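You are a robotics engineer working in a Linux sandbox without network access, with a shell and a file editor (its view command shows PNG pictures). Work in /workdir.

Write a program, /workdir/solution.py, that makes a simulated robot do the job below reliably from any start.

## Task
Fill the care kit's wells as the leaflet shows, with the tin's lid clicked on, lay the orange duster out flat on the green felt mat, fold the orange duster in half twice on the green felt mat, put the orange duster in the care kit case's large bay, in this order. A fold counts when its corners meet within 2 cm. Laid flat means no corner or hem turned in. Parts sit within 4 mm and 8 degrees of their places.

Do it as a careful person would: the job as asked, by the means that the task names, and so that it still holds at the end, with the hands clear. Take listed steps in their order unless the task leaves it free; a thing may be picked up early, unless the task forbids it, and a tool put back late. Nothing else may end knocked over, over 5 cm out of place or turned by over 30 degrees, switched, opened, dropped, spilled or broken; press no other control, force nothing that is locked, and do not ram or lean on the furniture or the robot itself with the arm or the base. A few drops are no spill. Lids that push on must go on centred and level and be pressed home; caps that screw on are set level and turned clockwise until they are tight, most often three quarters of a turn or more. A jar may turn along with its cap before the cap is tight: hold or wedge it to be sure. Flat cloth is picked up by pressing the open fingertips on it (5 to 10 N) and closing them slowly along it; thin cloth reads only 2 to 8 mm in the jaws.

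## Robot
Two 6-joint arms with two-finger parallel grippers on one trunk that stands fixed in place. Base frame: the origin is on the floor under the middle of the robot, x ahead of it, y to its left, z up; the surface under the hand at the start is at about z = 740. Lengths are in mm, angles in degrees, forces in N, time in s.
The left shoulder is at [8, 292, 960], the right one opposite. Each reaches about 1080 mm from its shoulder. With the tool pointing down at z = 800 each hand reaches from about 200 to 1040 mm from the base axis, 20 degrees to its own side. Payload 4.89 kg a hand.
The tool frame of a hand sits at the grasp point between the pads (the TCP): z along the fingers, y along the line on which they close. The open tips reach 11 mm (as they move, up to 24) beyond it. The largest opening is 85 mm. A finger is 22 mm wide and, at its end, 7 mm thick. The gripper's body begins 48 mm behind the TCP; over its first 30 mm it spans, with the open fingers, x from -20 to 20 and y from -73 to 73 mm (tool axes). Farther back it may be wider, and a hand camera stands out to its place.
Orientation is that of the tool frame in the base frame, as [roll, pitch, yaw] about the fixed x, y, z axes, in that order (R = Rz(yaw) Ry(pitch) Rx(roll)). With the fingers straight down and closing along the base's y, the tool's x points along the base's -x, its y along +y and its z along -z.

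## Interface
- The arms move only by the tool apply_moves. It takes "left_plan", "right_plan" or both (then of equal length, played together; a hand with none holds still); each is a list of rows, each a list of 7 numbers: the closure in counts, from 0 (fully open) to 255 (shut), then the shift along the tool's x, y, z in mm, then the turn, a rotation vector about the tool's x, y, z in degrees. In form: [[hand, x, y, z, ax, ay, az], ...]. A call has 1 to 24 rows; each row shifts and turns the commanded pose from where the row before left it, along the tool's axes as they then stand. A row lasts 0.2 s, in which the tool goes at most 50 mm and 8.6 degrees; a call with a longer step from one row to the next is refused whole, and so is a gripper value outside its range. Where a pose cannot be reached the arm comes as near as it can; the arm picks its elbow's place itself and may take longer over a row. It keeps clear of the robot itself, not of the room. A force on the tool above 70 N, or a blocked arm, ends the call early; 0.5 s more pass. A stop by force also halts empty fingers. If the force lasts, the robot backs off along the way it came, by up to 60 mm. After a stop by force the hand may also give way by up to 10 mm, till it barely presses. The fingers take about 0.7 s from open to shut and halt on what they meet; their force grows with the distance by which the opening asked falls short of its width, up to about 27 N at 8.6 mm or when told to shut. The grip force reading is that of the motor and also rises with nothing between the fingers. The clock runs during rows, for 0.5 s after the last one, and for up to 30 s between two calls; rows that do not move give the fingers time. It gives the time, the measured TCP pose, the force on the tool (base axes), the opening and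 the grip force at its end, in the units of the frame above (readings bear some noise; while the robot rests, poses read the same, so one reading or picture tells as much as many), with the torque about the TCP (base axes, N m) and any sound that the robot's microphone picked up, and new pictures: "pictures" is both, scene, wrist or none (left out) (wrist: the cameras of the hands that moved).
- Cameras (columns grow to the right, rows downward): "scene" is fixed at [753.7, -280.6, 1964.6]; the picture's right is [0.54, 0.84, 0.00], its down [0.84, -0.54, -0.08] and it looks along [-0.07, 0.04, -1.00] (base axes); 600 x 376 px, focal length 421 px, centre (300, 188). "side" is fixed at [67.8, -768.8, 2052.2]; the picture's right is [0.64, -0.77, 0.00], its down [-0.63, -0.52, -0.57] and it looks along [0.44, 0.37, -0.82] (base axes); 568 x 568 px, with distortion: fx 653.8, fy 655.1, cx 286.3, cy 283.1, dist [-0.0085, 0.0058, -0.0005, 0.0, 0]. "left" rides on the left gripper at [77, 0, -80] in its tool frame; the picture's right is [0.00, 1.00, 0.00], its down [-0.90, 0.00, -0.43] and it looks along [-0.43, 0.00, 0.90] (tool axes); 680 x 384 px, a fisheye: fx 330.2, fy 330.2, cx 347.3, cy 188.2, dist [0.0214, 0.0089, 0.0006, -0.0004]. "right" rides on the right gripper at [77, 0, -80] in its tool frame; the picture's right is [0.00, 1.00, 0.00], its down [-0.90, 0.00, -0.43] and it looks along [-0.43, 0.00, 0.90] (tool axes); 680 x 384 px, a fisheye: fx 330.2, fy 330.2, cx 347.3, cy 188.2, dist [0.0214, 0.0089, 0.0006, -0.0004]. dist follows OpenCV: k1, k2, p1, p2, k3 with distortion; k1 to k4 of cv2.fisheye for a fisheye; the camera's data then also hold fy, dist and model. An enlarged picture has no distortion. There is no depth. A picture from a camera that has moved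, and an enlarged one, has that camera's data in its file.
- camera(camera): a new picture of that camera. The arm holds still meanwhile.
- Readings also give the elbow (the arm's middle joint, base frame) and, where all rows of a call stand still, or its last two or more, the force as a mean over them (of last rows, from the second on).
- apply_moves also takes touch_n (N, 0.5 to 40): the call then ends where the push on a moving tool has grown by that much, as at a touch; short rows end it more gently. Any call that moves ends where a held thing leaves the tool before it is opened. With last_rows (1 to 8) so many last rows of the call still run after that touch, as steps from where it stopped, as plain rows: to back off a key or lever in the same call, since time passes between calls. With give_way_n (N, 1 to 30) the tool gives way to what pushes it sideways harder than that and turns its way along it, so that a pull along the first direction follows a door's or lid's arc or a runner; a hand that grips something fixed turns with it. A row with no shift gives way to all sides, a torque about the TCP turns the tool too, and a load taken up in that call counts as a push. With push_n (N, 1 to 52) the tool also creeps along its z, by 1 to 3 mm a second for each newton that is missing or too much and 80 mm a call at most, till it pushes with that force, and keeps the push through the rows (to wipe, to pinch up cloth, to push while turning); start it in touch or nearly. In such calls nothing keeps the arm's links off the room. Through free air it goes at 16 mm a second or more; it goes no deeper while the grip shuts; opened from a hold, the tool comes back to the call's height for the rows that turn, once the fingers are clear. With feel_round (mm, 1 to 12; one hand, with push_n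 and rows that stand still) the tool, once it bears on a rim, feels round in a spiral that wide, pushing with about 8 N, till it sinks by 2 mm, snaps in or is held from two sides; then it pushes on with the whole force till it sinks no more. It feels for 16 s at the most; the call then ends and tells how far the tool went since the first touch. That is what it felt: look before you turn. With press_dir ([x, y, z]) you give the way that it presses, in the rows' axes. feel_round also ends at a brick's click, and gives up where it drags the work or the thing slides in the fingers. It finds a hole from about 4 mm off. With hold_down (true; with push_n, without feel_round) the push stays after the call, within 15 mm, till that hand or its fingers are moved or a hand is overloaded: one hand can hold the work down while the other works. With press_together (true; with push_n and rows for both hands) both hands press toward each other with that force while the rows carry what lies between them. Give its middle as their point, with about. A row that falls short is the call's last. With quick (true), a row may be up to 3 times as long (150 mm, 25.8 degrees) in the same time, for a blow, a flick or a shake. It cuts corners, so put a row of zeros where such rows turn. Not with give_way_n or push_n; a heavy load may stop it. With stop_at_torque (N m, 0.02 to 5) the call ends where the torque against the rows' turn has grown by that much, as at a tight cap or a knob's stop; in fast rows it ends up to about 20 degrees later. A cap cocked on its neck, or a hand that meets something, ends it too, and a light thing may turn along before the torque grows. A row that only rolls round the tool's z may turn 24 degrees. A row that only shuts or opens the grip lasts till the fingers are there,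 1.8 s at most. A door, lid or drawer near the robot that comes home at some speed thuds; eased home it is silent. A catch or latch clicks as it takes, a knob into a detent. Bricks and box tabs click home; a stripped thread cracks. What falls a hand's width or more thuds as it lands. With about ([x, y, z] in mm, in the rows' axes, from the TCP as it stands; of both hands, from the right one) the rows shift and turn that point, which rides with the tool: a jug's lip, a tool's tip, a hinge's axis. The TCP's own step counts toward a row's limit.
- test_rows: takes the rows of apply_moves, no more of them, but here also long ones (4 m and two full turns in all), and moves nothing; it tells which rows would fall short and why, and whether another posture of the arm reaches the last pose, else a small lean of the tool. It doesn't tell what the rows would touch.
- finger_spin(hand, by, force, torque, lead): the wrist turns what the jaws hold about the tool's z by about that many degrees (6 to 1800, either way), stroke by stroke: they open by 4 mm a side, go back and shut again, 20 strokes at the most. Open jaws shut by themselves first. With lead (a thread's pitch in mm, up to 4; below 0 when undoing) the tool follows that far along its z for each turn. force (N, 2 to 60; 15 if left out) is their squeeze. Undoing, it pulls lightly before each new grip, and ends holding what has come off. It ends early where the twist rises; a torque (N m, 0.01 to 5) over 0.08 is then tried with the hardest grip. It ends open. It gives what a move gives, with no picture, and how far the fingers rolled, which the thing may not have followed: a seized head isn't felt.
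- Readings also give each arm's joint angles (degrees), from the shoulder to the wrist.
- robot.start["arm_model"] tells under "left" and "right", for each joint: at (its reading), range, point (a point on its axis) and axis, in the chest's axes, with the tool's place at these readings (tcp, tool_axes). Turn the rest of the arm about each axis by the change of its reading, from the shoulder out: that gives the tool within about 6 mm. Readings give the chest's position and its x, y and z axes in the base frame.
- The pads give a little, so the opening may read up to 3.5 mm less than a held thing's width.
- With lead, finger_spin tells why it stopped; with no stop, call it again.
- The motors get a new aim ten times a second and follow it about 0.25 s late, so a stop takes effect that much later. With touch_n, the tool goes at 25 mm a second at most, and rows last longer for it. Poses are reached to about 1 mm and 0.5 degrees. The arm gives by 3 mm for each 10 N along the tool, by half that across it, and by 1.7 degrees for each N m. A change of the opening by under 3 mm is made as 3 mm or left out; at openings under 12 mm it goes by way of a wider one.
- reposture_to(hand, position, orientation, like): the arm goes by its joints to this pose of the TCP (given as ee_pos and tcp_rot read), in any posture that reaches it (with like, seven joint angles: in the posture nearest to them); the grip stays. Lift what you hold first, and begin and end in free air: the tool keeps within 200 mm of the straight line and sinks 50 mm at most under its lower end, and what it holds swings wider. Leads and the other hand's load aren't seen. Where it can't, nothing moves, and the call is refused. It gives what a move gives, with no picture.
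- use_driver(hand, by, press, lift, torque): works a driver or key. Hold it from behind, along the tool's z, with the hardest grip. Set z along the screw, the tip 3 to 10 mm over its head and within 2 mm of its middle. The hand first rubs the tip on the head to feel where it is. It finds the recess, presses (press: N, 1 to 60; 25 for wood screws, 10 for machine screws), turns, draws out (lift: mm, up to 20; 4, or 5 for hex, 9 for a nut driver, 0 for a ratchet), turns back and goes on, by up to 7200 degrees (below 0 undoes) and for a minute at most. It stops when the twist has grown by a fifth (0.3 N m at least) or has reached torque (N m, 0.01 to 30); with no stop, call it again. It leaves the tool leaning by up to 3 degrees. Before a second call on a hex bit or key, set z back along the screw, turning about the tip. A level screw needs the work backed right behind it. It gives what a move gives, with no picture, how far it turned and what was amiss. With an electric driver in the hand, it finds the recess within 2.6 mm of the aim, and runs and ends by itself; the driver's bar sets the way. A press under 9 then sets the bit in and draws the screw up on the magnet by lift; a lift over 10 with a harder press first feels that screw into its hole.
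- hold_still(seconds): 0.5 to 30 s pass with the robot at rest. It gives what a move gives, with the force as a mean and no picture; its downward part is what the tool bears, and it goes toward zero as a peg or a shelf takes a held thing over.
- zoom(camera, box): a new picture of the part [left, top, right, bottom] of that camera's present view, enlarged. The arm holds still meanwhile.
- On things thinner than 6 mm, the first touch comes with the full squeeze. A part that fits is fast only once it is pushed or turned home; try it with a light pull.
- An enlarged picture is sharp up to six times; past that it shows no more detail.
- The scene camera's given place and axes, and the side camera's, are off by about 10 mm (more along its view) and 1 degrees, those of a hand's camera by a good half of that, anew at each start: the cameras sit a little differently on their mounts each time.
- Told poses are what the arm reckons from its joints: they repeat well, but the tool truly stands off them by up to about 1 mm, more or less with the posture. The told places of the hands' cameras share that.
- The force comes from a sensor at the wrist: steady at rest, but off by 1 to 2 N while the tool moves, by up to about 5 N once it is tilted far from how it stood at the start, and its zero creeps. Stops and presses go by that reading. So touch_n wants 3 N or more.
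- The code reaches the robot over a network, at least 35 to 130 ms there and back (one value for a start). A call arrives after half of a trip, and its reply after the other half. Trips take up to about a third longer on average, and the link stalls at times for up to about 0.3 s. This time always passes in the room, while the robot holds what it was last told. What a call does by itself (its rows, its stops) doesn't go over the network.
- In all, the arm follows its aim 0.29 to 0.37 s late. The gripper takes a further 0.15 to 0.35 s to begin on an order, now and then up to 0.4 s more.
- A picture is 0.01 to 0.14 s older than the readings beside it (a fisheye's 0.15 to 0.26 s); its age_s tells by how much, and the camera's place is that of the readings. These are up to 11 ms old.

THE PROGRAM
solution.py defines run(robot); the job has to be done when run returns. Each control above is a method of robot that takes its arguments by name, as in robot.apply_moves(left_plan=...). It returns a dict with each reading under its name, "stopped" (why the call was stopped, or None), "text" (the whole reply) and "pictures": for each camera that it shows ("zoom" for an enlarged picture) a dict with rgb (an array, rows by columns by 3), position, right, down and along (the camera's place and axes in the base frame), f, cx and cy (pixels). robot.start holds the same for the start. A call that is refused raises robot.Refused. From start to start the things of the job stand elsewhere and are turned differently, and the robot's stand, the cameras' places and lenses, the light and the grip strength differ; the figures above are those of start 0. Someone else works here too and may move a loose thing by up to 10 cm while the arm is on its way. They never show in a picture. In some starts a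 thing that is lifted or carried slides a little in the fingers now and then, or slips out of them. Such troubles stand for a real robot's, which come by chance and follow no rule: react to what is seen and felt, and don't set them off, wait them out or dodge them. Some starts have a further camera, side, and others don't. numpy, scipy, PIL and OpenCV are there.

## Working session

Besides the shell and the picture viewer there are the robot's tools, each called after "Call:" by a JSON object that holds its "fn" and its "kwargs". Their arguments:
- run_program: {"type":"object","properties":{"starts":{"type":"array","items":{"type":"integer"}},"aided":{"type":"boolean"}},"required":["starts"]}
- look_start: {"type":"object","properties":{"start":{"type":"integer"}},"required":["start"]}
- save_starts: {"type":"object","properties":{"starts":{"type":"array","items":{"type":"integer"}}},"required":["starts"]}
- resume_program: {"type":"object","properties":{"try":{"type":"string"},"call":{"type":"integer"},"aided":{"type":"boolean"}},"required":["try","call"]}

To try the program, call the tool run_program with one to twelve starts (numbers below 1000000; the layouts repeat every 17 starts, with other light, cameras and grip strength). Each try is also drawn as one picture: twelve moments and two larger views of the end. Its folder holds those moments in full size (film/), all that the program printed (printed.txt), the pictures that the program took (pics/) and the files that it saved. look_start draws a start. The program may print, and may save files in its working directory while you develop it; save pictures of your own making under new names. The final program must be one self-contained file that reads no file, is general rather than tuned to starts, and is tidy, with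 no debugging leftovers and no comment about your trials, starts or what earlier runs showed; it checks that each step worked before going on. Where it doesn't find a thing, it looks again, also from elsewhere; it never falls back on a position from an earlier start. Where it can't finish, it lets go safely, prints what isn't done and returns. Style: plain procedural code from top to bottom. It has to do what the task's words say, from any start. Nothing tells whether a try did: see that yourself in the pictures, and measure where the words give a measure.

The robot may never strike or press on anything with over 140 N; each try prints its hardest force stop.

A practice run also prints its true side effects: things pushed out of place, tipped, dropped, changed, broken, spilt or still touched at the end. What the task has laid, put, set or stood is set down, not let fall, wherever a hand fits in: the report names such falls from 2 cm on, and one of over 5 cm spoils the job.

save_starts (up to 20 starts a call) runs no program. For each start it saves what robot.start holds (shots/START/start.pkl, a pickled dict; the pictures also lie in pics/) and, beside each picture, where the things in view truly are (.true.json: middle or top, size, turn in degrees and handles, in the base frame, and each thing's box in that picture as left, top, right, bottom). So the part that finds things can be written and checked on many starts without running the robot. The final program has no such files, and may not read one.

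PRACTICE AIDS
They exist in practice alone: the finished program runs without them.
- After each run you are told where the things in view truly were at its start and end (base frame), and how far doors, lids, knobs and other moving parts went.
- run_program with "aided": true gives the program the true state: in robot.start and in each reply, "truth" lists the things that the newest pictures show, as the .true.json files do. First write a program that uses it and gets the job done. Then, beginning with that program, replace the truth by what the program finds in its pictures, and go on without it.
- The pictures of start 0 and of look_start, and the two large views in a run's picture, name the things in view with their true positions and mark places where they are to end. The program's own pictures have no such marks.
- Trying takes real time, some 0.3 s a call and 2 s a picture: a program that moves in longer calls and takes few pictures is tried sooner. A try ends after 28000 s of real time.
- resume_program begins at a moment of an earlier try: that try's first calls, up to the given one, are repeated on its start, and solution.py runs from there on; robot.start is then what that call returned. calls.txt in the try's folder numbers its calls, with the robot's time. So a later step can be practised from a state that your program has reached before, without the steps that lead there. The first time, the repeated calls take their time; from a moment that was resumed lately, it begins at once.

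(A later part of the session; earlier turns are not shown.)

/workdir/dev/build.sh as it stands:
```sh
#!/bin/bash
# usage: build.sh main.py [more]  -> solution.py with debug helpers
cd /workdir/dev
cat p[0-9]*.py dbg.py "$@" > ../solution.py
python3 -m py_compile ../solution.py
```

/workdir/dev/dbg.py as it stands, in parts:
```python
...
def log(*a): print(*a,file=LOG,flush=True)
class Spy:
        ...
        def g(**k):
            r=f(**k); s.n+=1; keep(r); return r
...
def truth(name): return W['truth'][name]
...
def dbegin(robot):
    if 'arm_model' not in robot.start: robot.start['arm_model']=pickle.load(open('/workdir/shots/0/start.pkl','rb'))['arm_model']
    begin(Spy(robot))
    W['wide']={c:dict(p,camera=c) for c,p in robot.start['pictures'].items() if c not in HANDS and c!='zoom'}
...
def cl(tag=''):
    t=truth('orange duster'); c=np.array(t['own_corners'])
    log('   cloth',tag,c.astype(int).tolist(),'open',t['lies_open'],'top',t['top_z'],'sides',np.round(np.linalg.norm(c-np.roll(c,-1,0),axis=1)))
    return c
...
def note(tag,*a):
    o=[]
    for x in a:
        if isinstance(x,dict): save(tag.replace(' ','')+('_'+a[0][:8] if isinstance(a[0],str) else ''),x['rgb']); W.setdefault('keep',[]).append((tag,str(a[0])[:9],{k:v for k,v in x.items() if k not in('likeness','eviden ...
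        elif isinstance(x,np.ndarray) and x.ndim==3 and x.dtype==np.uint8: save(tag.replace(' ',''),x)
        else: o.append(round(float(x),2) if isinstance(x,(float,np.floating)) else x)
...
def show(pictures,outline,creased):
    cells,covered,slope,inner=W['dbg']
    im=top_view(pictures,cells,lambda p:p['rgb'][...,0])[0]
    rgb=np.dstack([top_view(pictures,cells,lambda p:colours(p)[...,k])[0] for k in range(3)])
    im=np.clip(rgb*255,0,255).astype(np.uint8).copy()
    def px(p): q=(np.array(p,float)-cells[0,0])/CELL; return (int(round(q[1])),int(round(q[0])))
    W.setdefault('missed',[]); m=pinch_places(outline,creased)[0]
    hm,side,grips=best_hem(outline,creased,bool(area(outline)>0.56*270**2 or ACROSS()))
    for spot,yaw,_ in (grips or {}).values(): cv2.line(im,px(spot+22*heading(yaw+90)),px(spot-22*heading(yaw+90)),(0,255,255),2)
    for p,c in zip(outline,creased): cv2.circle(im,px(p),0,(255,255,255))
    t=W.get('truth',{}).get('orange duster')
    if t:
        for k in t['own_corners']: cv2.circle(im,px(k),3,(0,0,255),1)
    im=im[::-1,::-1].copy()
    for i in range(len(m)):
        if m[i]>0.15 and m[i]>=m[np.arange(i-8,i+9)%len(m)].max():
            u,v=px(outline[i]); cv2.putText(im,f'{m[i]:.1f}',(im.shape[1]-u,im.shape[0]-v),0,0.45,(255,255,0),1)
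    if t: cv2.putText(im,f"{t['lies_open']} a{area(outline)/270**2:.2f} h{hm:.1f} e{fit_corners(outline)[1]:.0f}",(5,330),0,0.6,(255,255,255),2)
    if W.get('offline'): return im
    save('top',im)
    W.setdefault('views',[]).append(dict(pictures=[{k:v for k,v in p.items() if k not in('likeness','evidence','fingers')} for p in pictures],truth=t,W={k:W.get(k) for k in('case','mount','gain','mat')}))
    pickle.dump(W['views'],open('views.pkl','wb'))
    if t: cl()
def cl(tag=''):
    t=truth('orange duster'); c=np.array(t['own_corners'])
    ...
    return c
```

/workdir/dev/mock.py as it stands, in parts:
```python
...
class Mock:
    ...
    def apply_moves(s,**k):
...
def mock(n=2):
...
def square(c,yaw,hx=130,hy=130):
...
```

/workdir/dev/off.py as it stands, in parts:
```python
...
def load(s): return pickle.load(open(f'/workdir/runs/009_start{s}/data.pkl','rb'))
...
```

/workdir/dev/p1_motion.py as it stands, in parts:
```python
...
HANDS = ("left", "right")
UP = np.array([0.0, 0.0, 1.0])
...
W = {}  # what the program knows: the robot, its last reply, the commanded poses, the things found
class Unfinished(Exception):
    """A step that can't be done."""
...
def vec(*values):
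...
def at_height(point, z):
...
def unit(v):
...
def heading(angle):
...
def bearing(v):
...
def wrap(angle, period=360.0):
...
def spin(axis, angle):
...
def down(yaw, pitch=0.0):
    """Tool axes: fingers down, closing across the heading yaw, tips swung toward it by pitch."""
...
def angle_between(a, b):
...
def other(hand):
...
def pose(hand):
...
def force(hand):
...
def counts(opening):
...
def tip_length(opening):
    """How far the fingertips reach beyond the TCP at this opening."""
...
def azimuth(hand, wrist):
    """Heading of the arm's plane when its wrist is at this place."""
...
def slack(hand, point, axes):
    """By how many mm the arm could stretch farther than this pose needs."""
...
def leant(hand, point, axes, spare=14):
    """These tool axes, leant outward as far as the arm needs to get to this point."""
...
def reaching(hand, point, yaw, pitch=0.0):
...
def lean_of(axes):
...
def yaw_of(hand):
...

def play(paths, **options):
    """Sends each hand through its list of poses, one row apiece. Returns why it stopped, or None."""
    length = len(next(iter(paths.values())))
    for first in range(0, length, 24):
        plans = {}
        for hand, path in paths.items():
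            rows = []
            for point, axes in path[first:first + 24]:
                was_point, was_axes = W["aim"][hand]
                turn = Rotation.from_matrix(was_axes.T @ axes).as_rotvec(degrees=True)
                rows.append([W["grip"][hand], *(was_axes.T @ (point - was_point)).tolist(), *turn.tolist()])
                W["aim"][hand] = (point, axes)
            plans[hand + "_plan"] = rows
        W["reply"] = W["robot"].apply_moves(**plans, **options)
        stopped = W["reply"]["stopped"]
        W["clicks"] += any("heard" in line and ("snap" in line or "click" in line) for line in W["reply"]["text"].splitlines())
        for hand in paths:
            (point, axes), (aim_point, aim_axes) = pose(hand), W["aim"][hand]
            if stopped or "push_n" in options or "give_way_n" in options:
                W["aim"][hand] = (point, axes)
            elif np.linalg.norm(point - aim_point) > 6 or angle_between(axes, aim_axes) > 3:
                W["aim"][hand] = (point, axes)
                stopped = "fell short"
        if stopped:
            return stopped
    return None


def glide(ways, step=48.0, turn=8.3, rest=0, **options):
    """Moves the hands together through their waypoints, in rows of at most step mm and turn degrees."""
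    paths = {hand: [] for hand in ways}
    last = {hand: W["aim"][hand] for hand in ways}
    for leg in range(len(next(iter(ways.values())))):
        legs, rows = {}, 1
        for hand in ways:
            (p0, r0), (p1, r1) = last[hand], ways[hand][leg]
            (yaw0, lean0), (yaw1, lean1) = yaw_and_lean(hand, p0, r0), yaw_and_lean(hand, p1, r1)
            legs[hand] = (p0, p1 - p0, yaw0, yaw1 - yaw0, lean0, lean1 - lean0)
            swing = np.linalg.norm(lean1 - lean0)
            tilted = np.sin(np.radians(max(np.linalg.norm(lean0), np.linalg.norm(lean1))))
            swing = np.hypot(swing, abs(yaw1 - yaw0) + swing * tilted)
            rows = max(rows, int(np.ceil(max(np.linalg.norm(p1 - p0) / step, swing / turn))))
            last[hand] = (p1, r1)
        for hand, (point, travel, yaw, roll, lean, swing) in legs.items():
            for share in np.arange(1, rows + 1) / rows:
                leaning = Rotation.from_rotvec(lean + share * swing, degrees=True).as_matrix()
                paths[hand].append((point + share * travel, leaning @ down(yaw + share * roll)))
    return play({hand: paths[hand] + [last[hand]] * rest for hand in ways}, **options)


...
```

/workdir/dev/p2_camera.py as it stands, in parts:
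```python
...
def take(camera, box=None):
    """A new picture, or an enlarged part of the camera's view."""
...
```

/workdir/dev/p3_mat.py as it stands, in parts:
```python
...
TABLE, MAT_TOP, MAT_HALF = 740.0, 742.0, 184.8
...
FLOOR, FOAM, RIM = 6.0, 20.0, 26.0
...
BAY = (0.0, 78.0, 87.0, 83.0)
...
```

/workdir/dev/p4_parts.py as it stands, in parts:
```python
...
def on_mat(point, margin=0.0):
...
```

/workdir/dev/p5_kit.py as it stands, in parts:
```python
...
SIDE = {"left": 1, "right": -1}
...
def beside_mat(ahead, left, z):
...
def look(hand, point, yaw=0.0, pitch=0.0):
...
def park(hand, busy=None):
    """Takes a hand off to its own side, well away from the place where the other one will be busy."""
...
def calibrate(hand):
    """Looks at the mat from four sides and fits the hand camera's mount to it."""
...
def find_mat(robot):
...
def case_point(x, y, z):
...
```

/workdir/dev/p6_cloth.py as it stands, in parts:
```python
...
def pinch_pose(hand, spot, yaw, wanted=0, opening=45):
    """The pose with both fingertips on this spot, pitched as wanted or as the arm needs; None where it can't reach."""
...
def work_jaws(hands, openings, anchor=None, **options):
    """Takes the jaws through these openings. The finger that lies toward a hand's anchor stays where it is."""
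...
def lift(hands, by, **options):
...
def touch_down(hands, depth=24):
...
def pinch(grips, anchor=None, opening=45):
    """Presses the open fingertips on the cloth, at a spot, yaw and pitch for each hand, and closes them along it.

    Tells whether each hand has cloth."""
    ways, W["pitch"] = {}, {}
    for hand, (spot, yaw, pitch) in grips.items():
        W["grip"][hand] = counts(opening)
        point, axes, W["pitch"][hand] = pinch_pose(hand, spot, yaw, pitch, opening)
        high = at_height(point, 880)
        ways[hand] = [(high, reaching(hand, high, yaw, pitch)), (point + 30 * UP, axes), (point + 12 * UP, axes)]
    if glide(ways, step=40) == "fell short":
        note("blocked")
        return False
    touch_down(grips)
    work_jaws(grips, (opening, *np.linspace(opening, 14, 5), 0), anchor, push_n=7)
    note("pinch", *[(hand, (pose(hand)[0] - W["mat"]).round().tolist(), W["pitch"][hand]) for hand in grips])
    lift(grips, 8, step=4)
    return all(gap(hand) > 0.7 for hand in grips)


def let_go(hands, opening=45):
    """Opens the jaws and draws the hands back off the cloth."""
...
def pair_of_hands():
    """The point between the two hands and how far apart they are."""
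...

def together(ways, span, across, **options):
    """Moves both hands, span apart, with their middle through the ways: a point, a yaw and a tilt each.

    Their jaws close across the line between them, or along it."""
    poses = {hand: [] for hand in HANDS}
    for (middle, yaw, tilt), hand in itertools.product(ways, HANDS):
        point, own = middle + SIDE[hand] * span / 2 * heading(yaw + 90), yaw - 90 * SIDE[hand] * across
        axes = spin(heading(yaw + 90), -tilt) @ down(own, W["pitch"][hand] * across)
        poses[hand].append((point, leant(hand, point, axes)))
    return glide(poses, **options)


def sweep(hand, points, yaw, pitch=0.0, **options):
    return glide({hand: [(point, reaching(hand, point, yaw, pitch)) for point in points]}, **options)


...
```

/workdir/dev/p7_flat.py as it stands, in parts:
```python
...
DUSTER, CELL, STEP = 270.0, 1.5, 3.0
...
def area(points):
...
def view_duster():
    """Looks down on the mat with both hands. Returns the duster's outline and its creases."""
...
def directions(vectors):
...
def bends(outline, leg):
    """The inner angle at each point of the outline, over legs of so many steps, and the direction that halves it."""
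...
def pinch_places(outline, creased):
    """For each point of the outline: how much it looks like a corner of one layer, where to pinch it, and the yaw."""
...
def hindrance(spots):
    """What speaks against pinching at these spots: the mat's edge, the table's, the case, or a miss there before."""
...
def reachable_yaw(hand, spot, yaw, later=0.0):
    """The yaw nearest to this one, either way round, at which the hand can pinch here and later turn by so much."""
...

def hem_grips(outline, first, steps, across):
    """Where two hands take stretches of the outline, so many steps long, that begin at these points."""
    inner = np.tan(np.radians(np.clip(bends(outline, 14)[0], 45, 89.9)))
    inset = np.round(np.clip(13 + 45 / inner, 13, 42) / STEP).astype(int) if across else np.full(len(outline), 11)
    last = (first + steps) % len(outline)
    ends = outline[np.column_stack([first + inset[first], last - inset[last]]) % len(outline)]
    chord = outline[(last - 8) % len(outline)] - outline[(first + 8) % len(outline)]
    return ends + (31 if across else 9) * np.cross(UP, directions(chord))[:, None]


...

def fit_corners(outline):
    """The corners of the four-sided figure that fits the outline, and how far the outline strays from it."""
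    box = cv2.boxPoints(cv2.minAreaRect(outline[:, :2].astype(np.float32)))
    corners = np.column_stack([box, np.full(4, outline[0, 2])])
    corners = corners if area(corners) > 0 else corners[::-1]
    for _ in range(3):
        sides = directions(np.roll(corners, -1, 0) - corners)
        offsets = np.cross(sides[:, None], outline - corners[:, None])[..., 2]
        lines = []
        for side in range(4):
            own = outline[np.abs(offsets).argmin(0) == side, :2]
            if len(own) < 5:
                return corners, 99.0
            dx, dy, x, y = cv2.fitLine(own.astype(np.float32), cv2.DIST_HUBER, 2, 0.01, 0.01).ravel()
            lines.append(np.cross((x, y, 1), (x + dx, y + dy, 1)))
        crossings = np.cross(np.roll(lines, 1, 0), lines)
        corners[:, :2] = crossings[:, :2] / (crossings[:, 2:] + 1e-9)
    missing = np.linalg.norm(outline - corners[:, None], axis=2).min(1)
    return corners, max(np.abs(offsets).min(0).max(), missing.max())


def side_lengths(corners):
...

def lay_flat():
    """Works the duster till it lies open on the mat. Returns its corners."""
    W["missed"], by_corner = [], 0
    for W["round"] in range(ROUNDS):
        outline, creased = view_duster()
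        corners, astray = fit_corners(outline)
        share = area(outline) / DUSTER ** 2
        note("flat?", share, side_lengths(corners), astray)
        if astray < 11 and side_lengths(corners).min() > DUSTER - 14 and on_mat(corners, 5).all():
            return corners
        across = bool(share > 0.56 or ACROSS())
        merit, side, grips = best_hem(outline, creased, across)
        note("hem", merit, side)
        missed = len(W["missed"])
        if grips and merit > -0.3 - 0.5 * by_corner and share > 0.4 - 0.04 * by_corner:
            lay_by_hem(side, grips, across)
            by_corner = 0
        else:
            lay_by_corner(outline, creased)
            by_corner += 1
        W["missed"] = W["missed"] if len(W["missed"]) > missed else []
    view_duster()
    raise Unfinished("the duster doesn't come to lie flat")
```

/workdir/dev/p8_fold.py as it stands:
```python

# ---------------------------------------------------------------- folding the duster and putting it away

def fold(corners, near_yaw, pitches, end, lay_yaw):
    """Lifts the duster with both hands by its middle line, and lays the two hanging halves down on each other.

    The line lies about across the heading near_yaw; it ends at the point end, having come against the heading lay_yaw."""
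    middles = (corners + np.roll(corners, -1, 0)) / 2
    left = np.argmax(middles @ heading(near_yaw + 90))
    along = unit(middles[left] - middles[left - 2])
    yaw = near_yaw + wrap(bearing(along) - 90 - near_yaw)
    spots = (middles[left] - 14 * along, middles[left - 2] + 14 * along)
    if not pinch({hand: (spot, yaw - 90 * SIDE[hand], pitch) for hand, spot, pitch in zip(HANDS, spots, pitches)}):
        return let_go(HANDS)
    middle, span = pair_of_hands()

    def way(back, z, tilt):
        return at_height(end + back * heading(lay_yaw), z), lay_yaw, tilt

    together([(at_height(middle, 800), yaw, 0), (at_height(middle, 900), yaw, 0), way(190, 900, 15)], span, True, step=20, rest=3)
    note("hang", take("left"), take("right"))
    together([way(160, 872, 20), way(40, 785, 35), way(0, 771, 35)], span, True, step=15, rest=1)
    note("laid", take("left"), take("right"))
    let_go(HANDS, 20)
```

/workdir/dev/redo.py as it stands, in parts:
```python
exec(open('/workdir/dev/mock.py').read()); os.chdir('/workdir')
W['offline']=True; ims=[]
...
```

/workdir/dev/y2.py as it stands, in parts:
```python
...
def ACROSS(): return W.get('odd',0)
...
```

View /workdir/pics/b.png

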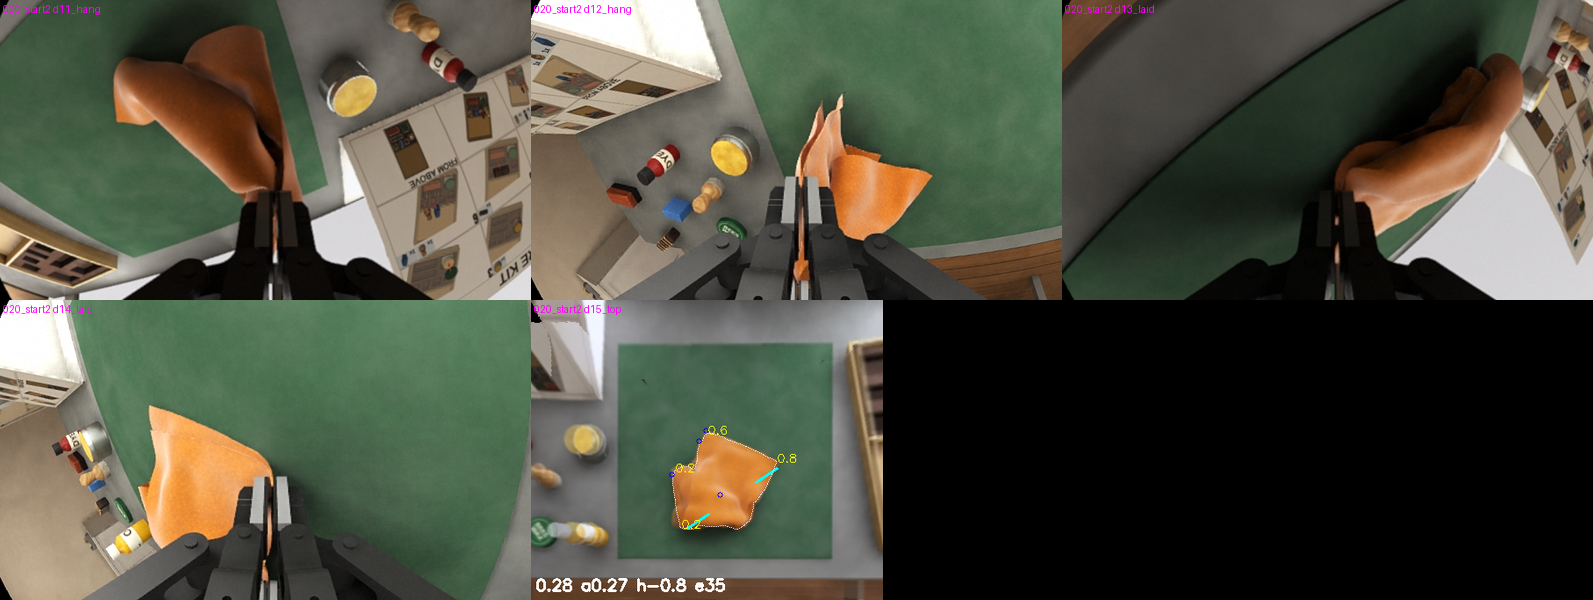

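```bash
cd /workdir; grep -H "drawn back\|blocked" runs/020_start*/log.txt | sed -E 's/runs.020_//; s/.log.txt:\[[^]]*\]//' | cut -c1-200; grep -h "stretch" runs/020_start*/log.txt | sed -E 's/^\[[^]]*\] stretch//; s/\| stopped in row/r/; s/\(.*\| gap/g/' | paste -sd';'; grep -n -B3 -A2 BRING runs/020_start{4,15}/log.txt | cut -c1-130; python3 dev/rows.py pics/b.png 300 'film/0[5-9]*,film/1*' runs/020_start15
```

```text
start0 pinch ('left', [-83.0, 19.0, 26.0], 0) ('right', [24.0, -51.0, 26.0], 0) | stopped in row 6 (right hand): the arm was blocked | gap 10.0 5.2
start13 drawn back [145.6   0.    0. ] [-1.2 -0.2 -0.3] [-2.6 -0.7  2.7] |  | gap 12.0 12.4
start13 drawn back [144.7   0.    0. ] [-1.4  0.2  0. ] [-1.9  0.6  1. ] |  | gap 12.0 12.0
start2 drawn back [138.4   0.    0. ] [-2.4 -0.1  4.2] [-3.7  0.1  5.1] |  | gap 12.0 12.3
start6 drawn back [142.5   0.    0. ] [-2.4 -1.   3.8] [-3.1 -0.3  5.8] |  | gap 12.1 12.4
start9 drawn back [146.1   0.    0. ] [-0.7  0.   0. ] [-2.2 -0.4  4.1] |  | gap 12.8 12.4
start9 drawn back [147.5   0.    0. ] [-1.7 -0.8  2.1] [-1.6  0.   3.8] |  | gap 12.0 12.4
 -1 True 246.5 254.5 r 4 g 2.9 2.0; -1 False 123.12 137.81 r 5 g 2.9 2.3; 1 True 126.87 133.51 r 4 g 1.9 2.8; -1 True 129.8 137.1 r 4 g 1.9 2.5; 1 True 178.61 184.9 r 4 g 8.0 2.0; -1 True 227.17 236.31 r 4 g 2.0 2.0; 1 True 237.11 238.1 r 3 g 2.0 2.0; -1 True 239.59 246.4 r 4 g 8.4 2.4; -1 False 122.01 117.38 r 2 g 2.5 2.1; 1 True 241.38 250.5 r 4 g 2.1 2.1; -1 True 172.98 182.1 r 4 g 2.0 2.4; 1 True 194.15 194.0 r 3 g 8.4 2.4; -1 True 233.55 268.4 r 8 g 2.0 4.3; 1 True 142.01 149.9 r 4 g 2.0 2.9; -1 False 152.75 184.9 r 8 g 1.5 2.9; 1 True 142.41 185.5 r 8 g 2.4 2.0; 1 True 237.7 247.2 r 4 g 2.4 2.8; -1 True 181.88 181.2 r 3 g 9.6 2.8
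runs/020_start4/log.txt-26-[483/148 #74] hem 0.88 1 |  | gap 85.3 84.8
runs/020_start4/log.txt-27-[511/159 #78] pinch ('left', [-85.0, 94.0, 25.0], 0) ('right', [-71.0, -99.0, 26.0], 0) |  | gap 8.4 6.
runs/020_start4/log.txt-28-[535/165 #81] stretch 1 True 194.15 194.0 | stopped in row 3 (left hand): the force on the too | gap 8.
runs/020_start4/log.txt:29:[563/171 #83] BRING BACK |  | gap 8.0 2.4
runs/020_start4/log.txt-30-   cloth  [[10, 110, 7], [-35, -83, 1], [-51, -31, 27], [-98, 95, 1]] open 0.2 top 54.0 sides [199.  60
runs/020_start4/log.txt-31-[621/188 #94] flat? 0.19 [ 64.  191.5  89.  185.1] 12.09 |  | gap 85.3 84.8
--
runs/020_start15/log.txt-20-[256/104 #53] flat? 0.35 [240.6 201.2 110.5 135.4] 36.51 |  | gap 85.2 84.8
runs/020_start15/log.txt-21-[256/104 #53] hem -1.03 1 |  | gap 85.2 84.8
runs/020_start15/log.txt-22-[300/114 #57] pinch ('left', [-59.0, 22.0, 27.0], 12) ('right', [-47.0, -106.0, 27.0], 12) |  | gap 2.
runs/020_start15/log.txt:23:[328/118 #59] BRING BACK |  | gap 2.4 2.9
runs/020_start15/log.txt-24-   cloth  [[-56, 35, 37], [-41, 98, 1], [-27, 96, 43], [-34, -71, 1]] open 0.18 top 52.0 sides [ 74.  
runs/020_start15/log.txt-25-[380/133 #70] flat? 0.18 [ 88.9 170.4  62.9 187.5] 21.09 |  | gap 85.2 84.8
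```

```bash
cd /workdir/dev; python3 - <<'EOF'
s=open('p1_motion.py').read()
a=s.index('def play('); b=s.index('def glide(')
s=s[:a]+'''def play(paths, within=6.0, **options):
    """Sends each hand through its list of poses, one row apiece. Returns why it stopped, or None.

    A hand that ends farther than within from its pose has fallen short."""
    while next(iter(paths.values())):
        plans = {}
        for hand, path in paths.items():
            rows = []
            for point, axes in path[:24]:
                was_point, was_axes = W["aim"][hand]
                turn = Rotation.from_matrix(was_axes.T @ axes).as_rotvec(degrees=True)
                rows.append([W["grip"][hand], *(was_axes.T @ (point - was_point)).tolist(), *turn.tolist()])
                W["aim"][hand] = (point, axes)
            plans[hand + "_plan"] = rows
        W["reply"] = W["robot"].apply_moves(**plans, **options)
        stopped, done = W["reply"]["stopped"], 24
        W["clicks"] += any("heard" in line and ("snap" in line or "click" in line) for line in W["reply"]["text"].splitlines())
        for hand, path in paths.items():
            (point, axes), (aim_point, aim_axes) = pose(hand), W["aim"][hand]
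            miss, tilt = np.linalg.norm(point - aim_point), angle_between(axes, aim_axes)
            if stopped or "push_n" in options or "give_way_n" in options:
                W["aim"][hand] = (point, axes)
            elif miss > 6 or tilt > 3:
                note("SHORT", hand, point - W["mat"], point - aim_point, tilt, W["reply"]["text"][:0])
                W["aim"][hand], done = (point, axes), 23 if len(path) > 24 else 24
                stopped = "fell short" if miss > within or tilt > min(within / 2, 8) else None
        if stopped:
            return stopped
        paths = {hand: path[done:] for hand, path in paths.items()}
    return None


'''+s[b:]
open('p1_motion.py','w').write(s)

s=open('p6_cloth.py').read()
s=s.replace("work_jaws(grips, (opening, *np.linspace(opening, 14, 5), 0), anchor, push_n=7)","work_jaws(grips, (opening, *np.linspace(opening, 14, 5), 0, 0, 0, 0), anchor, push_n=7)")
s=s.replace('if glide(ways, step=40) == "fell short":','if glide(ways, step=40, within=10):')
a=s.index('def together('); b=s.index('def sweep(')
s=s[:a]+'''def pair_pose(hand, middle, yaw, tilt, span):
    """A hand's pose in a pair that stands across the heading yaw, with the fingertips swung toward it by tilt."""
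    point = middle + SIDE[hand] * span / 2 * heading(yaw + 90)
    return point, spin(heading(yaw + 90), -tilt) @ down(yaw - 90 * SIDE[hand], W["pitch"][hand])


def together(ways, span, **options):
    """Moves both hands, span apart, with their middle through the ways: a point, a yaw and a tilt each."""
    poses = {hand: [pair_pose(hand, *way, span) for way in ways] for hand in HANDS}
    return glide({hand: [(point, leant(hand, point, axes)) for point, axes in poses[hand]] for hand in HANDS},
                 within=25, **options)


'''+s[b:].replace("for point in points]}, **options)","for point in points]}, within=25, **options)")
open('p6_cloth.py','w').write(s)

s=open('p7_flat.py').read()
a=s.index('def hem_grips('); b=s.index('def fit_corners(')
mid='''def pair_grips(spots, yaw, pitches):
    """The grips of two hands at these spots, closing along the heading yaw; None where the arms can't take them."""
    grips, room = {}, np.linalg.norm(spots[0] - spots[1])
    for hand, spot, pitch in zip(HANDS, spots, pitches):
        grips[hand] = (spot, yaw - 90 * SIDE[hand], pitch)
        found = pinch_pose(hand, *grips[hand])
        if found is None or abs(grips[hand][1] - azimuth(hand, found[0])) > 172:
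            return None
        room += 200 * np.sin(np.radians(found[2]))
    return grips if room > 150 else None


def best_hem(outline, creased):
    """The straight stretch of the outline that is most like a whole hem: its merit, its inward direction and the grips."""
    corners, count, choices = pinch_places(outline, creased)[0], len(outline), []
    inner = np.tan(np.radians(np.clip(bends(outline, 14)[0], 45, 89.9)))
    inset = np.round(np.clip(13 + 45 / inner, 13, 42) / STEP).astype(int)
    for steps in range(48, min(104, count // 2)):
        indices = (np.arange(count)[:, None] + np.arange(steps + 1)) % count
        first, last = indices[:, 0], indices[:, -1]
        chord = outline[last] - outline
        astray = np.abs(np.cross(directions(chord)[:, None], outline[indices] - outline[:, None])[..., 2]).max(1)
        inward = np.cross(UP, directions(outline[indices[:, -9]] - outline[indices[:, 8]]))
        spots = outline[np.column_stack([first + inset, last - inset[last]]) % count] + 31 * inward[:, None]
        merit = (corners + corners[last] - astray / 50 - creased[indices].mean(1) + hindrance(spots).sum(1)
                 - np.minimum(np.abs(np.linalg.norm(chord, axis=1) - 266) / 90, 0.6))
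        fit = np.linalg.norm(spots[:, 1] - spots[:, 0], axis=1) > 90
        choices += [(merit[index], inward[index], spots[index]) for index in np.flatnonzero(fit)]
    for merit, inward, spots in sorted(choices, key=lambda choice: -choice[0])[:800]:
        for ordered in (spots, spots[::-1]):
            line = ordered[0] - ordered[1]
            yaw = wrap(bearing(line) - 90)
            grips = abs(yaw) < 97 and pair_grips(ordered, yaw, [12 * (np.linalg.norm(line) < 160)] * 2)
            if grips:
                return merit, inward, grips
    return -9, None, None


def over_mat(*ways):
    return [(beside_mat(ahead, 35, z), 0, 0) for ahead, z in ways]


def bring_back(hands):
    """Draws the duster onto the mat and lets it go there, after a move that was cut short."""
    note("BRING BACK")
    lift(hands, 1060 - W["aim"][hands[0]][0][2])
    for ahead, z in ((-150, 1060), (60, 790)):
        points = {hand: beside_mat(ahead, 35 + 80 * SIDE[hand] * (len(hands) - 1), z) for hand in hands}
        glide({hand: [(point, reaching(hand, point, yaw_of(hand)))] for hand, point in points.items()}, within=25)
    let_go(hands)


def lay_by_hem(inward, grips):
    """Lifts the duster by a hem, pulls that taut, and draws each face over the mat in turn, which opens the other hem.

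    Then it lets the held hem hang over the table's edge and slides the duster in, which opens that one too."""
    if not pinch(grips, {hand: inward for hand in HANDS}):
        W["missed"] += [grip[0] for grip in grips.values()]
        return let_go(HANDS)
    middle, span = pair_of_hands()
    middle, yaw = at_height(middle, 860) + 40 * inward, grips["left"][1] + 90
    ways = [(middle, yaw, 0), (at_height((middle + beside_mat(-100, 35, 0)) / 2, 1020), 0.7 * yaw, 0), *over_mat((-110, 1060))]
    if together(ways, span, step=35):
        return bring_back(HANDS)
    glide({hand: [(W["aim"][hand][0] + SIDE[hand] * vec(0, 330 - span, 0) / 2, W["aim"][hand][1])] for hand in HANDS},
          step=4, touch_n=3.5)
    taut = pair_of_hands()[1] - 6
    note("stretch", yaw, inward @ heading(yaw), span, taut)
    for ways in (over_mat((-265, 1060), (-265, 880)), over_mat((-200, 870), (100, 880), (170, 960), (180, 1040), (180, 1040)),
                 over_mat((-50, 810), (-200, 785), (-255, 770))):
        if together(ways, taut, step=35):
            return bring_back(HANDS)
    let_go(HANDS)
    outline = view_duster()[0]
    slide(outline, vec(W["mat"][0] + 95 - np.percentile(outline[:, 0], 85), 0, 0))


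def slide(outline, travel):
    """Presses on the duster's two leading corners and slides it along the mat."""
    course = 90 * np.round(bearing(travel) / 90)
    outward = [heading(course + turn) for turn in (45, -45)]
    spots = [outline[np.argmax(outline @ way)] - 30 * way for way in outward]
    line = spots[0] - spots[1]
    if np.linalg.norm(line) < 130:
        return
    poses = {}
    for hand, spot in zip(HANDS, spots if line @ (-0.5, 1, 0) > 0 else spots[::-1]):
        W["grip"][hand] = counts(12)
        axes = max((leant(hand, at_height(end, 775), down(0), 32) for end in (spot, spot + travel)), key=lean_of)
        point = at_height(spot, MAT_TOP + 2 + 11 * np.sin(np.radians(lean_of(axes)))) - tip_length(12) * axes[:, 2]
        poses[hand] = [(point + up * UP, axes) for up in (90, 14)]
    if not glide(poses, within=10):
        touch_down(HANDS)
        glide({hand: [W["aim"][hand], (W["aim"][hand][0] + travel, W["aim"][hand][1])] for hand in HANDS}, step=10, push_n=5)
        note("slid", travel, force("left"), force("right"), pose("left")[0] - W["mat"], pose("right")[0] - W["mat"])
    lift(HANDS, 70, step=25)


def lay_by_corner(outline, creased):
    """Lifts the duster by its likeliest corner, so that it falls out of its folds, and draws it over the mat."""
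    merits, spots, yaws = pinch_places(outline, creased)
    ways = [beside_mat(*way) for way in ((-265, 170, 1110), (-265, 170, 830), (-190, 125, 795), (55, -25, 785), (65, -30, 770))]
    hands = HANDS if np.linalg.norm((ways[0] - W["base"]["left"])[:2]) < 400 else HANDS[::-1]
    for index, hand in itertools.product(np.argsort(-merits - hindrance(spots)), hands):
        spot, yaw = spots[index], reachable_yaw(hand, spots[index], yaws[index])
        if yaw is not None:
            break
    note("corner", hand, merits[index])
    park(other(hand), spot)
    if not pinch({hand: (spot, yaw, 0)}):
        W["missed"].append(spot)
        return let_go([hand])
    inward, middle = heading(yaws[index]), azimuth(hand, W["mat"])
    course = middle + np.clip(wrap(-30 + yaw - yaws[index] - middle), -140, 140)
    if (sweep(hand, [at_height(spot + 30 * inward, 880), at_height(spot + 40 * inward, 1110)], yaw, step=35)
            or sweep(hand, ways[:1], course, rest=2) or sweep(hand, ways[1:], course, step=35)):
        return bring_back([hand])
    let_go([hand])


'''
tail=s[b:s.index('def lay_flat(')]+'''def lay_flat():
    """Works the duster till it lies open on the mat. Returns its corners."""
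    W["missed"], shares = [], []
    for _ in range(ROUNDS):
        outline, creased = view_duster()
        corners, astray = fit_corners(outline)
        share, missed = area(outline) / DUSTER ** 2, len(W["missed"])
        note("flat?", share, side_lengths(corners), astray)
        if astray < 11 and side_lengths(corners).min() > DUSTER - 14:
            if on_mat(corners, 2).all():
                return corners
            slide(outline, (beside_mat(-35, 25, 0) - corners.mean(0)) * (1, 1, 0))
            continue
        merit, inward, grips = best_hem(outline, creased)
        note("hem", merit)
        stuck = len(shares) > 2 and share < min(max(shares[:-2]) + 0.03, 0.6)
        if share > 0.3 and merit > -0.9 and not stuck and (shares or share > 0.45):
            lay_by_hem(inward, grips)
            shares.append(share)
        else:
            lay_by_corner(outline, creased)
            shares = [0.0]
        W["missed"] = W["missed"] if len(W["missed"]) > missed else []
    view_duster()
    raise Unfinished("the duster doesn't come to lie flat")
'''
open('p7_flat.py','w').write(s[:a]+mid+tail)

open('p8_fold.py','w').write('''

# ---------------------------------------------------------------- folding the duster and putting it away

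MARGIN = 11.0  # the first fold's lower layer stands out by this much, so that the second fold's pinch can take it


def middle_line(corners, near_yaw):
    """The ends of the line that halves the duster about across this heading, and the heading square to that line."""
    middles = (corners + np.roll(corners, -1, 0)) / 2
    left = np.argmax(middles @ heading(near_yaw + 90))
    ends = middles[[left, left - 2]]
    return ends, near_yaw + wrap(bearing(ends[0] - ends[1]) - 90 - near_yaw)


def fold(grips, end, lay_yaw, way):
    """Lifts the duster by a line with both hands, and lays the two hanging halves down on each other.

    The line comes to the point end, across the heading lay_yaw, from ahead (way 1) or from behind (way -1)."""
    if not grips or not pinch(grips):
        return let_go(HANDS)
    (middle, span), yaw = pair_of_hands(), grips["left"][1] + 90

    def stage(back, z, tilt):
        return at_height(end + way * back * heading(lay_yaw), z), lay_yaw, way * tilt

    together([(at_height(middle, 800), yaw, 0), (at_height(middle, 900), yaw, 0), stage(190, 900, 15)], span, step=20, rest=3)
    note("hang", take("left"), take("right"))
    together([stage(160, 872, 20), stage(40, 785, 35), stage(0, 772, 35)], span, step=15, rest=1)
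    note("laid", take("left"), take("right"))
    let_go(HANDS, 20)


def fold_first(corners):
    ends, yaw = middle_line(corners, 0)
    spots = ends + 14 * np.outer((-1, 1), heading(yaw + 90)) + MARGIN / 2 * heading(yaw)
    left = 0 if slack("right", beside_mat(35, 10, 770), down(0)) < 14 else 35
    fold(pair_grips(spots, yaw, (0, 0)), beside_mat(-160, left, 0), -8, 1)


def fold_second(corners):
    ends, yaw = middle_line(corners, 82)
    spots = ends + np.outer((-12, 8.5), heading(yaw + 90))
    way = -1 if W["mat"][1] < -100 else 1
    fold(pair_grips(spots, yaw, (10, 18)), beside_mat(-85, 20 - 65 * way, 0), 82, way)
    return -way * heading(82)


def put_in_bay(corners, outward):
    """Takes the folded duster by its thick edge, which faces outward, and lays it into the large bay."""
    middles = (corners + np.roll(corners, -1, 0)) / 2
    thick = np.argmax(middles @ outward)
    outward = unit(np.cross(corners[(thick + 1) % 4] - corners[thick], UP))
    bay = case_point(*BAY[:2], FLOOR)
    course = min(W["case"][3] + vec(0, 90, 180), key=lambda course: heading(course) @ (bay - W["base"]["right"]))
    turn = 90 if heading(course + 90) @ heading(W["case"][3] + 90) < 0 else -90
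    yaws = [azimuth("right", place) + wrap(toward + turn - azimuth("right", place))
            for place, toward in ((middles[thick], bearing(outward)), (bay, course))]
    park("left")
    W["grip"]["right"] = counts(OPEN)
    axes = spin(np.cross(UP, outward), ROLL) @ down(yaws[0])
    point = at_height(middles[thick] - (OPEN / 2 - 7) * outward, MAT_TOP + 3) - tip_length(OPEN) * axes[:, 2]
    glide({"right": [(point + up * UP, axes) for up in (110, 14)]})
    touch_down(["right"])
    note("edge", pose("right")[0] - W["mat"], take("right"))
    work_jaws(["right"], (OPEN, *np.linspace(OPEN, 14, 5), 0, 0, 0, 0), {"right": -outward}, push_n=7)
    note("edge shut", take("right"))
    point = W["aim"]["right"][0]
    sweep("right", [point + 10 * UP, at_height(point - 50 * outward, 860), at_height(point - 70 * outward, 915)], yaws[0], step=15)
    note("packet", look("left", at_height(point + (-30, 260, 0), 900), -90, 50))
    park("left")

    def stage(ahead, z, tilt):
        point = at_height(bay + ahead * heading(course), z)
        return point, leant("right", point, spin(heading(course + 90), tilt) @ down(yaws[1]))

    glide({"right": [(at_height(point, 980), down(yaws[0])), stage(-75, 980, 0), stage(-75, 895, 10)]}, step=30, rest=3)
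    note("over bay", take("right"))
    glide({"right": [stage(-55, 868, 18), stage(35, 795, 35), stage(58, 780, 35)]}, step=12, rest=1)
    note("in bay", take("right"))
    let_go(["right"], 24)
    note("bay", look("right", at_height(bay - (30, 0, 0), 980)))
''')
s=open('dbg.py').read()
s=s.replace("best_hem(outline,creased,bool(area(outline)>0.56*270**2 or ACROSS()))","best_hem(outline,creased)")
open('dbg.py','w').write(s)
open('y3.py','w').write('''ROUNDS=7; OPEN=40; ROLL=-5; FROM='020_start2'; STAGE=0
def shape(tag):
    outline,_=view_duster(); corners,astray=fit_corners(outline); note(tag,side_lengths(corners),astray); return corners
def folds(corners,stage=0):
    if stage<1: fold_first(corners); corners=shape('fold1')
    outward=(1 if W["mat"][1] < -100 else -1)*heading(82)
    if stage<2: fold_second(corners); corners=shape('fold2')
    if side_lengths(corners).max()<160: put_in_bay(corners,outward); cl('end')
def run(robot):
    resumed='arm_model' not in robot.start or W.get('x')
    dbegin(robot); log('wall',time.strftime('%X'))
    try:
        if robot.start['clock']>5:
            W.update(pickle.load(open(f'/workdir/runs/{FROM}/views.pkl','rb'))[-1]['W']); W['missed']=[]
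            folds(shape('begin'),STAGE)
        else:
            find_mat(robot); park('right'); calibrate('left'); park('left'); calibrate('right')
            t=truth('care kit case'); W['case']=vec(*t['centre'][:2],740,t['yaw'])
            folds(lay_flat())
    except Unfinished as e: log('UNFINISHED',e)
    except Exception:
        import traceback; log(traceback.format_exc())
    log('wall',time.strftime('%X'))
''')
EOF
cat > /tmp/a.py <<'EOF'
exec(open('/workdir/dev/mock.py').read())
exec(open('/workdir/dev/y3.py').read())
ROUNDS=2
for n in (4,13,2,3,9):
    mock(n); print(n,W['mat']); W['missed']=[]
    try: lay_flat()
    except Unfinished as e: print(e)
    for yaw,hx,hy in ((0,135,100),(0,100,135),(30,135,100)):
        k,o=square(beside_mat(-40,35,745),yaw,hx,hy); c=np.zeros(len(o))
        t=time.time(); m,inw,g=best_hem(o,c); print(yaw,round(m,2),inw,[((x[0]-W['mat'])[:2].round(),round(x[1])) for x in g.values()],round(time.time()-t,1))
        lay_by_hem(inw,g)
    k,o=square(beside_mat(-35,35,745),3,135,135); fold_first(k); print(W['pitch'])
    k,o=square(beside_mat(-90,25*(n!=13)-10,745),-8,70,135); ow=fold_second(k); print(W['pitch'])
    k,o=square(beside_mat(-85,20,745),-8,70,67); put_in_bay(k,ow)
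    bring_back(HANDS); bring_back(['right'])
    slide(o,vec(5,30,0))
# roll sign: which finger is lower
out=vec(1,0,0); ax=spin(np.cross(UP,out),ROLL)@down(90); print('outer finger z',[ (s*ax[:,1]).round(2) for s in (1,-1)])
ax=spin(heading(90),35)@down(90); print('tips for course +x',ax[:,2])
EOF
python3 /tmp/a.py 2>&1 | grep -v REACH | tail -40;  python3 /tmp/a.py 2>&1 | grep REACH | awk '$NF<0' | wc -l
```

```text
4 [ 869.5 -178.7  742. ]
the duster doesn't come to lie flat
0 1.92 [ 0. -1.  0.] [(array([-163.,  104.]), 0), (array([ 83., 104.]), 180)] 0.1
0 1.92 [ 1.  0. -0.] [(array([-109.,  158.]), -90), (array([-109.,  -88.]), 90)] 0.1
30 1.91 [ 0.5 -0.9  0. ] [(array([ 32., 156.]), -150), (array([-178.,   35.]), 30)] 0.1
{'left': 0, 'right': 0}
{'left': 10, 'right': 18}
13 [869.6 -29.2 742. ]
the duster doesn't come to lie flat
0 1.92 [ 0. -1.  0.] [(array([ 83., 104.]), -180), (array([-163.,  104.]), 0)] 0.1
0 1.92 [ 1.  0. -0.] [(array([-109.,  158.]), -90), (array([-109.,  -88.]), 90)] 0.1
30 1.91 [ 0.5 -0.9  0. ] [(array([ 32., 156.]), -150), (array([-178.,   35.]), 30)] 0.1
{'left': 0, 'right': 0}
{'left': 10, 'right': 12}
2 [ 719.8 -129.2  742. ]
the duster doesn't come to lie flat
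0 1.92 [ 0. -1.  0.] [(array([ 83., 104.]), -180), (array([-163.,  104.]), 0)] 0.1
0 1.92 [ 1.  0. -0.] [(array([-109.,  158.]), -90), (array([-109.,  -88.]), 90)] 0.1
30 1.92 [-0.5  0.9  0. ] [(array([101.,  37.]), -150), (array([-112.,  -86.]), 30)] 0.1
{'left': 0, 'right': 0}
{'left': 10, 'right': 18}
3 [ 720.4 -230.   742. ]
the duster doesn't come to lie flat
0 1.92 [ 0. -1.  0.] [(array([ 83., 104.]), -180), (array([-163.,  104.]), 0)] 0.1
0 1.92 [ 1.  0. -0.] [(array([-109.,  158.]), -90), (array([-109.,  -88.]), 90)] 0.1
30 1.91 [ 0.5 -0.9  0. ] [(array([ 32., 156.]), -150), (array([-178.,   35.]), 30)] 0.1
{'left': 0, 'right': 0}
{'left': 10, 'right': 18}
9 [ 769.9 -179.6  742. ]
the duster doesn't come to lie flat
0 1.92 [ 0. -1.  0.] [(array([ 83., 104.]), -180), (array([-163.,  104.]), 0)] 0.1
0 1.92 [ 1.  0. -0.] [(array([-109.,  158.]), -90), (array([-109.,  -88.]), 90)] 0.1
30 1.91 [ 0.5 -0.9  0. ] [(array([ 32., 156.]), -150), (array([-178.,   35.]), 30)] 0.1
{'left': 0, 'right': 0}
{'left': 10, 'right': 18}
outer finger z [array([-1. ,  0. , -0.1]), array([ 1. , -0. ,  0.1])]
tips for course +x [-0.6  0.  -0.8]
13
```

```bash
cd /workdir/dev; sed -i 's/ROLL=-5/ROLL=5/' y3.py; ./build.sh y3.py; sed -n '84,89p' ../runs/020_start2/calls.txt
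```

```text
84 167.8 s apply_moves
85 169.9 s apply_moves
86 169.9 s camera
87 170.0 s camera
88 174.2 s apply_moves
89 175.6 s apply_moves
```

Call:
{"fn": "resume_program", "kwargs": {"try": "020_start2", "call": 87, "aided": true}}

```text
start 2: the program ran to its end; ended at 248 s after 40 calls; force stops 0; side effects: none; picture: runs/022_start2/film.png
truly, at the start (base frame, mm): care kit case middle [733.0, -458.0, 753.0], turned 100.0 degrees; beeswax tin middle [724.0, 96.0, 755.0], turned -99.0 degrees; buffing brush middle [666.0, 419.0, 755.0], turned -101.0 degrees; leather oil bottle middle [575.0, 79.0, 778.0], turned 21.0 degrees; leather dye bottle middle [731.0, 216.0, 774.0], turned 112.0 degrees; wool dauber middle [668.0, 167.0, 766.0], turned -107.0 degrees; edge slicker middle [546.0, 371.0, 754.0], turned 119.0 degrees; suede eraser middle [636.0, 263.0, 757.0], turned 163.0 degrees; beeswax tin lid middle [580.0, 184.0, 744.0], turned -143.0 degrees; orange duster middle [633.0, 24.0, 759.0], its own corners [[569.0, 42.0, 743.0], [619.0, 11.0, 744.0], [628.0, -45.0, 748.0], [617.0, 138.0, 741.0]], 27% lying open; green felt mat top [720.0, -130.0, 742.0], turned -90.0 degrees; care kit case's large bay top [656.0, -471.0, 746.0], turned 100.0 degrees
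truly, at the end (base frame, mm): care kit case middle [733.0, -458.0, 753.0], turned 100.0 degrees; beeswax tin middle [724.0, 96.0, 755.0], turned -99.0 degrees; buffing brush middle [666.0, 419.0, 755.0], turned -101.0 degrees; leather oil bottle middle [575.0, 79.0, 778.0], turned 20.0 degrees; leather dye bottle middle [731.0, 216.0, 774.0], turned 112.0 degrees; wool dauber middle [668.0, 167.0, 766.0], turned -107.0 degrees; edge slicker middle [546.0, 371.0, 754.0], turned 119.0 degrees; suede eraser middle [636.0, 263.0, 757.0], turned 163.0 degrees; beeswax tin lid middle [580.0, 184.0, 744.0], turned -143.0 degrees; orange duster middle [615.0, -120.0, 745.0], its own corners [[642.0, -208.0, 743.0], [669.0, -191.0, 743.0], [678.0, -185.0, 748.0], [641.0, -213.0, 743.0]], 29% lying open; green felt mat top [720.0, -130.0, 742.0], turned -90.0 degrees; care kit case's large bay top [656.0, -471.0, 746.0], turned 100.0 degrees; kit leaflet middle [907.0, 290.0, 873.0], turned -92.0 degrees
```

```bash
cd /workdir; d=$(ls -d runs/* | tail -1); cut -c1-170 $d/log.txt; python3 dev/rows.py pics/b.png 280 'd*.png' $d
```

```text
wall 21:46:54
   cloth  [[-174, 151, 1], [100, 166, 1], [112, -102, 5], [-163, -118, 1]] open 1.0 top 8.0 sides [275. 269. 276. 270.] diag [383. 388.]
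[462/171 #3] begin [273.7 274.5 272.  271.3] 4.89 |  | gap 85.1 85.1
[506/187 #7] pinch ('left', [-33.0, 145.0, 25.0], 0) ('right', [-20.0, -99.0, 26.0], 0) |  | gap 2.1 2.5
[531/192 #11] hang |  | gap 2.1 2.5
[563/196 #14] laid |  | gap 2.1 2.5
   cloth  [[-5, 147, 1], [-4, 145, 3], [-57, -120, 7], [-48, -119, 1]] open 0.51 top 10.0 sides [  3. 271.  11. 270.] diag [273. 269.]
[586/206 #21] fold1 [135.1 275.1 136.7 275. ] 5.77 |  | gap 85.1 85.1
[636/225 #26] pinch ('left', [-149.0, 33.0, 27.0], 10) ('right', [-37.0, 13.0, 28.0], 18) |  | gap 2.5 4.4
[674/231 #30] hang |  | gap 2.5 2.1
[704/235 #33] laid |  | gap 2.9 2.1
[737/247 #37] SHORT right [-18.1  91.5 115.6] [  0.5  -0.1 -42.4] 24.38  |  | gap 85.1 85.1
[739/248 #38] SHORT left [-142.8  110.2  161.1] [ -17.8   -4.8 -146.9] 4.91  |  | gap 85.1 85.1
   cloth  [[-78, -78, 1], [-51, -61, 1], [-42, -55, 6], [-79, -83, 1]] open 0.29 top 27.0 sides [32. 12. 47.  5.] diag [43. 36.]
[742/248 #40] fold2 [138.3 160.5 135.8 135.2] 29.87 |  | gap 85.1 85.1
wall 21:51:37
```

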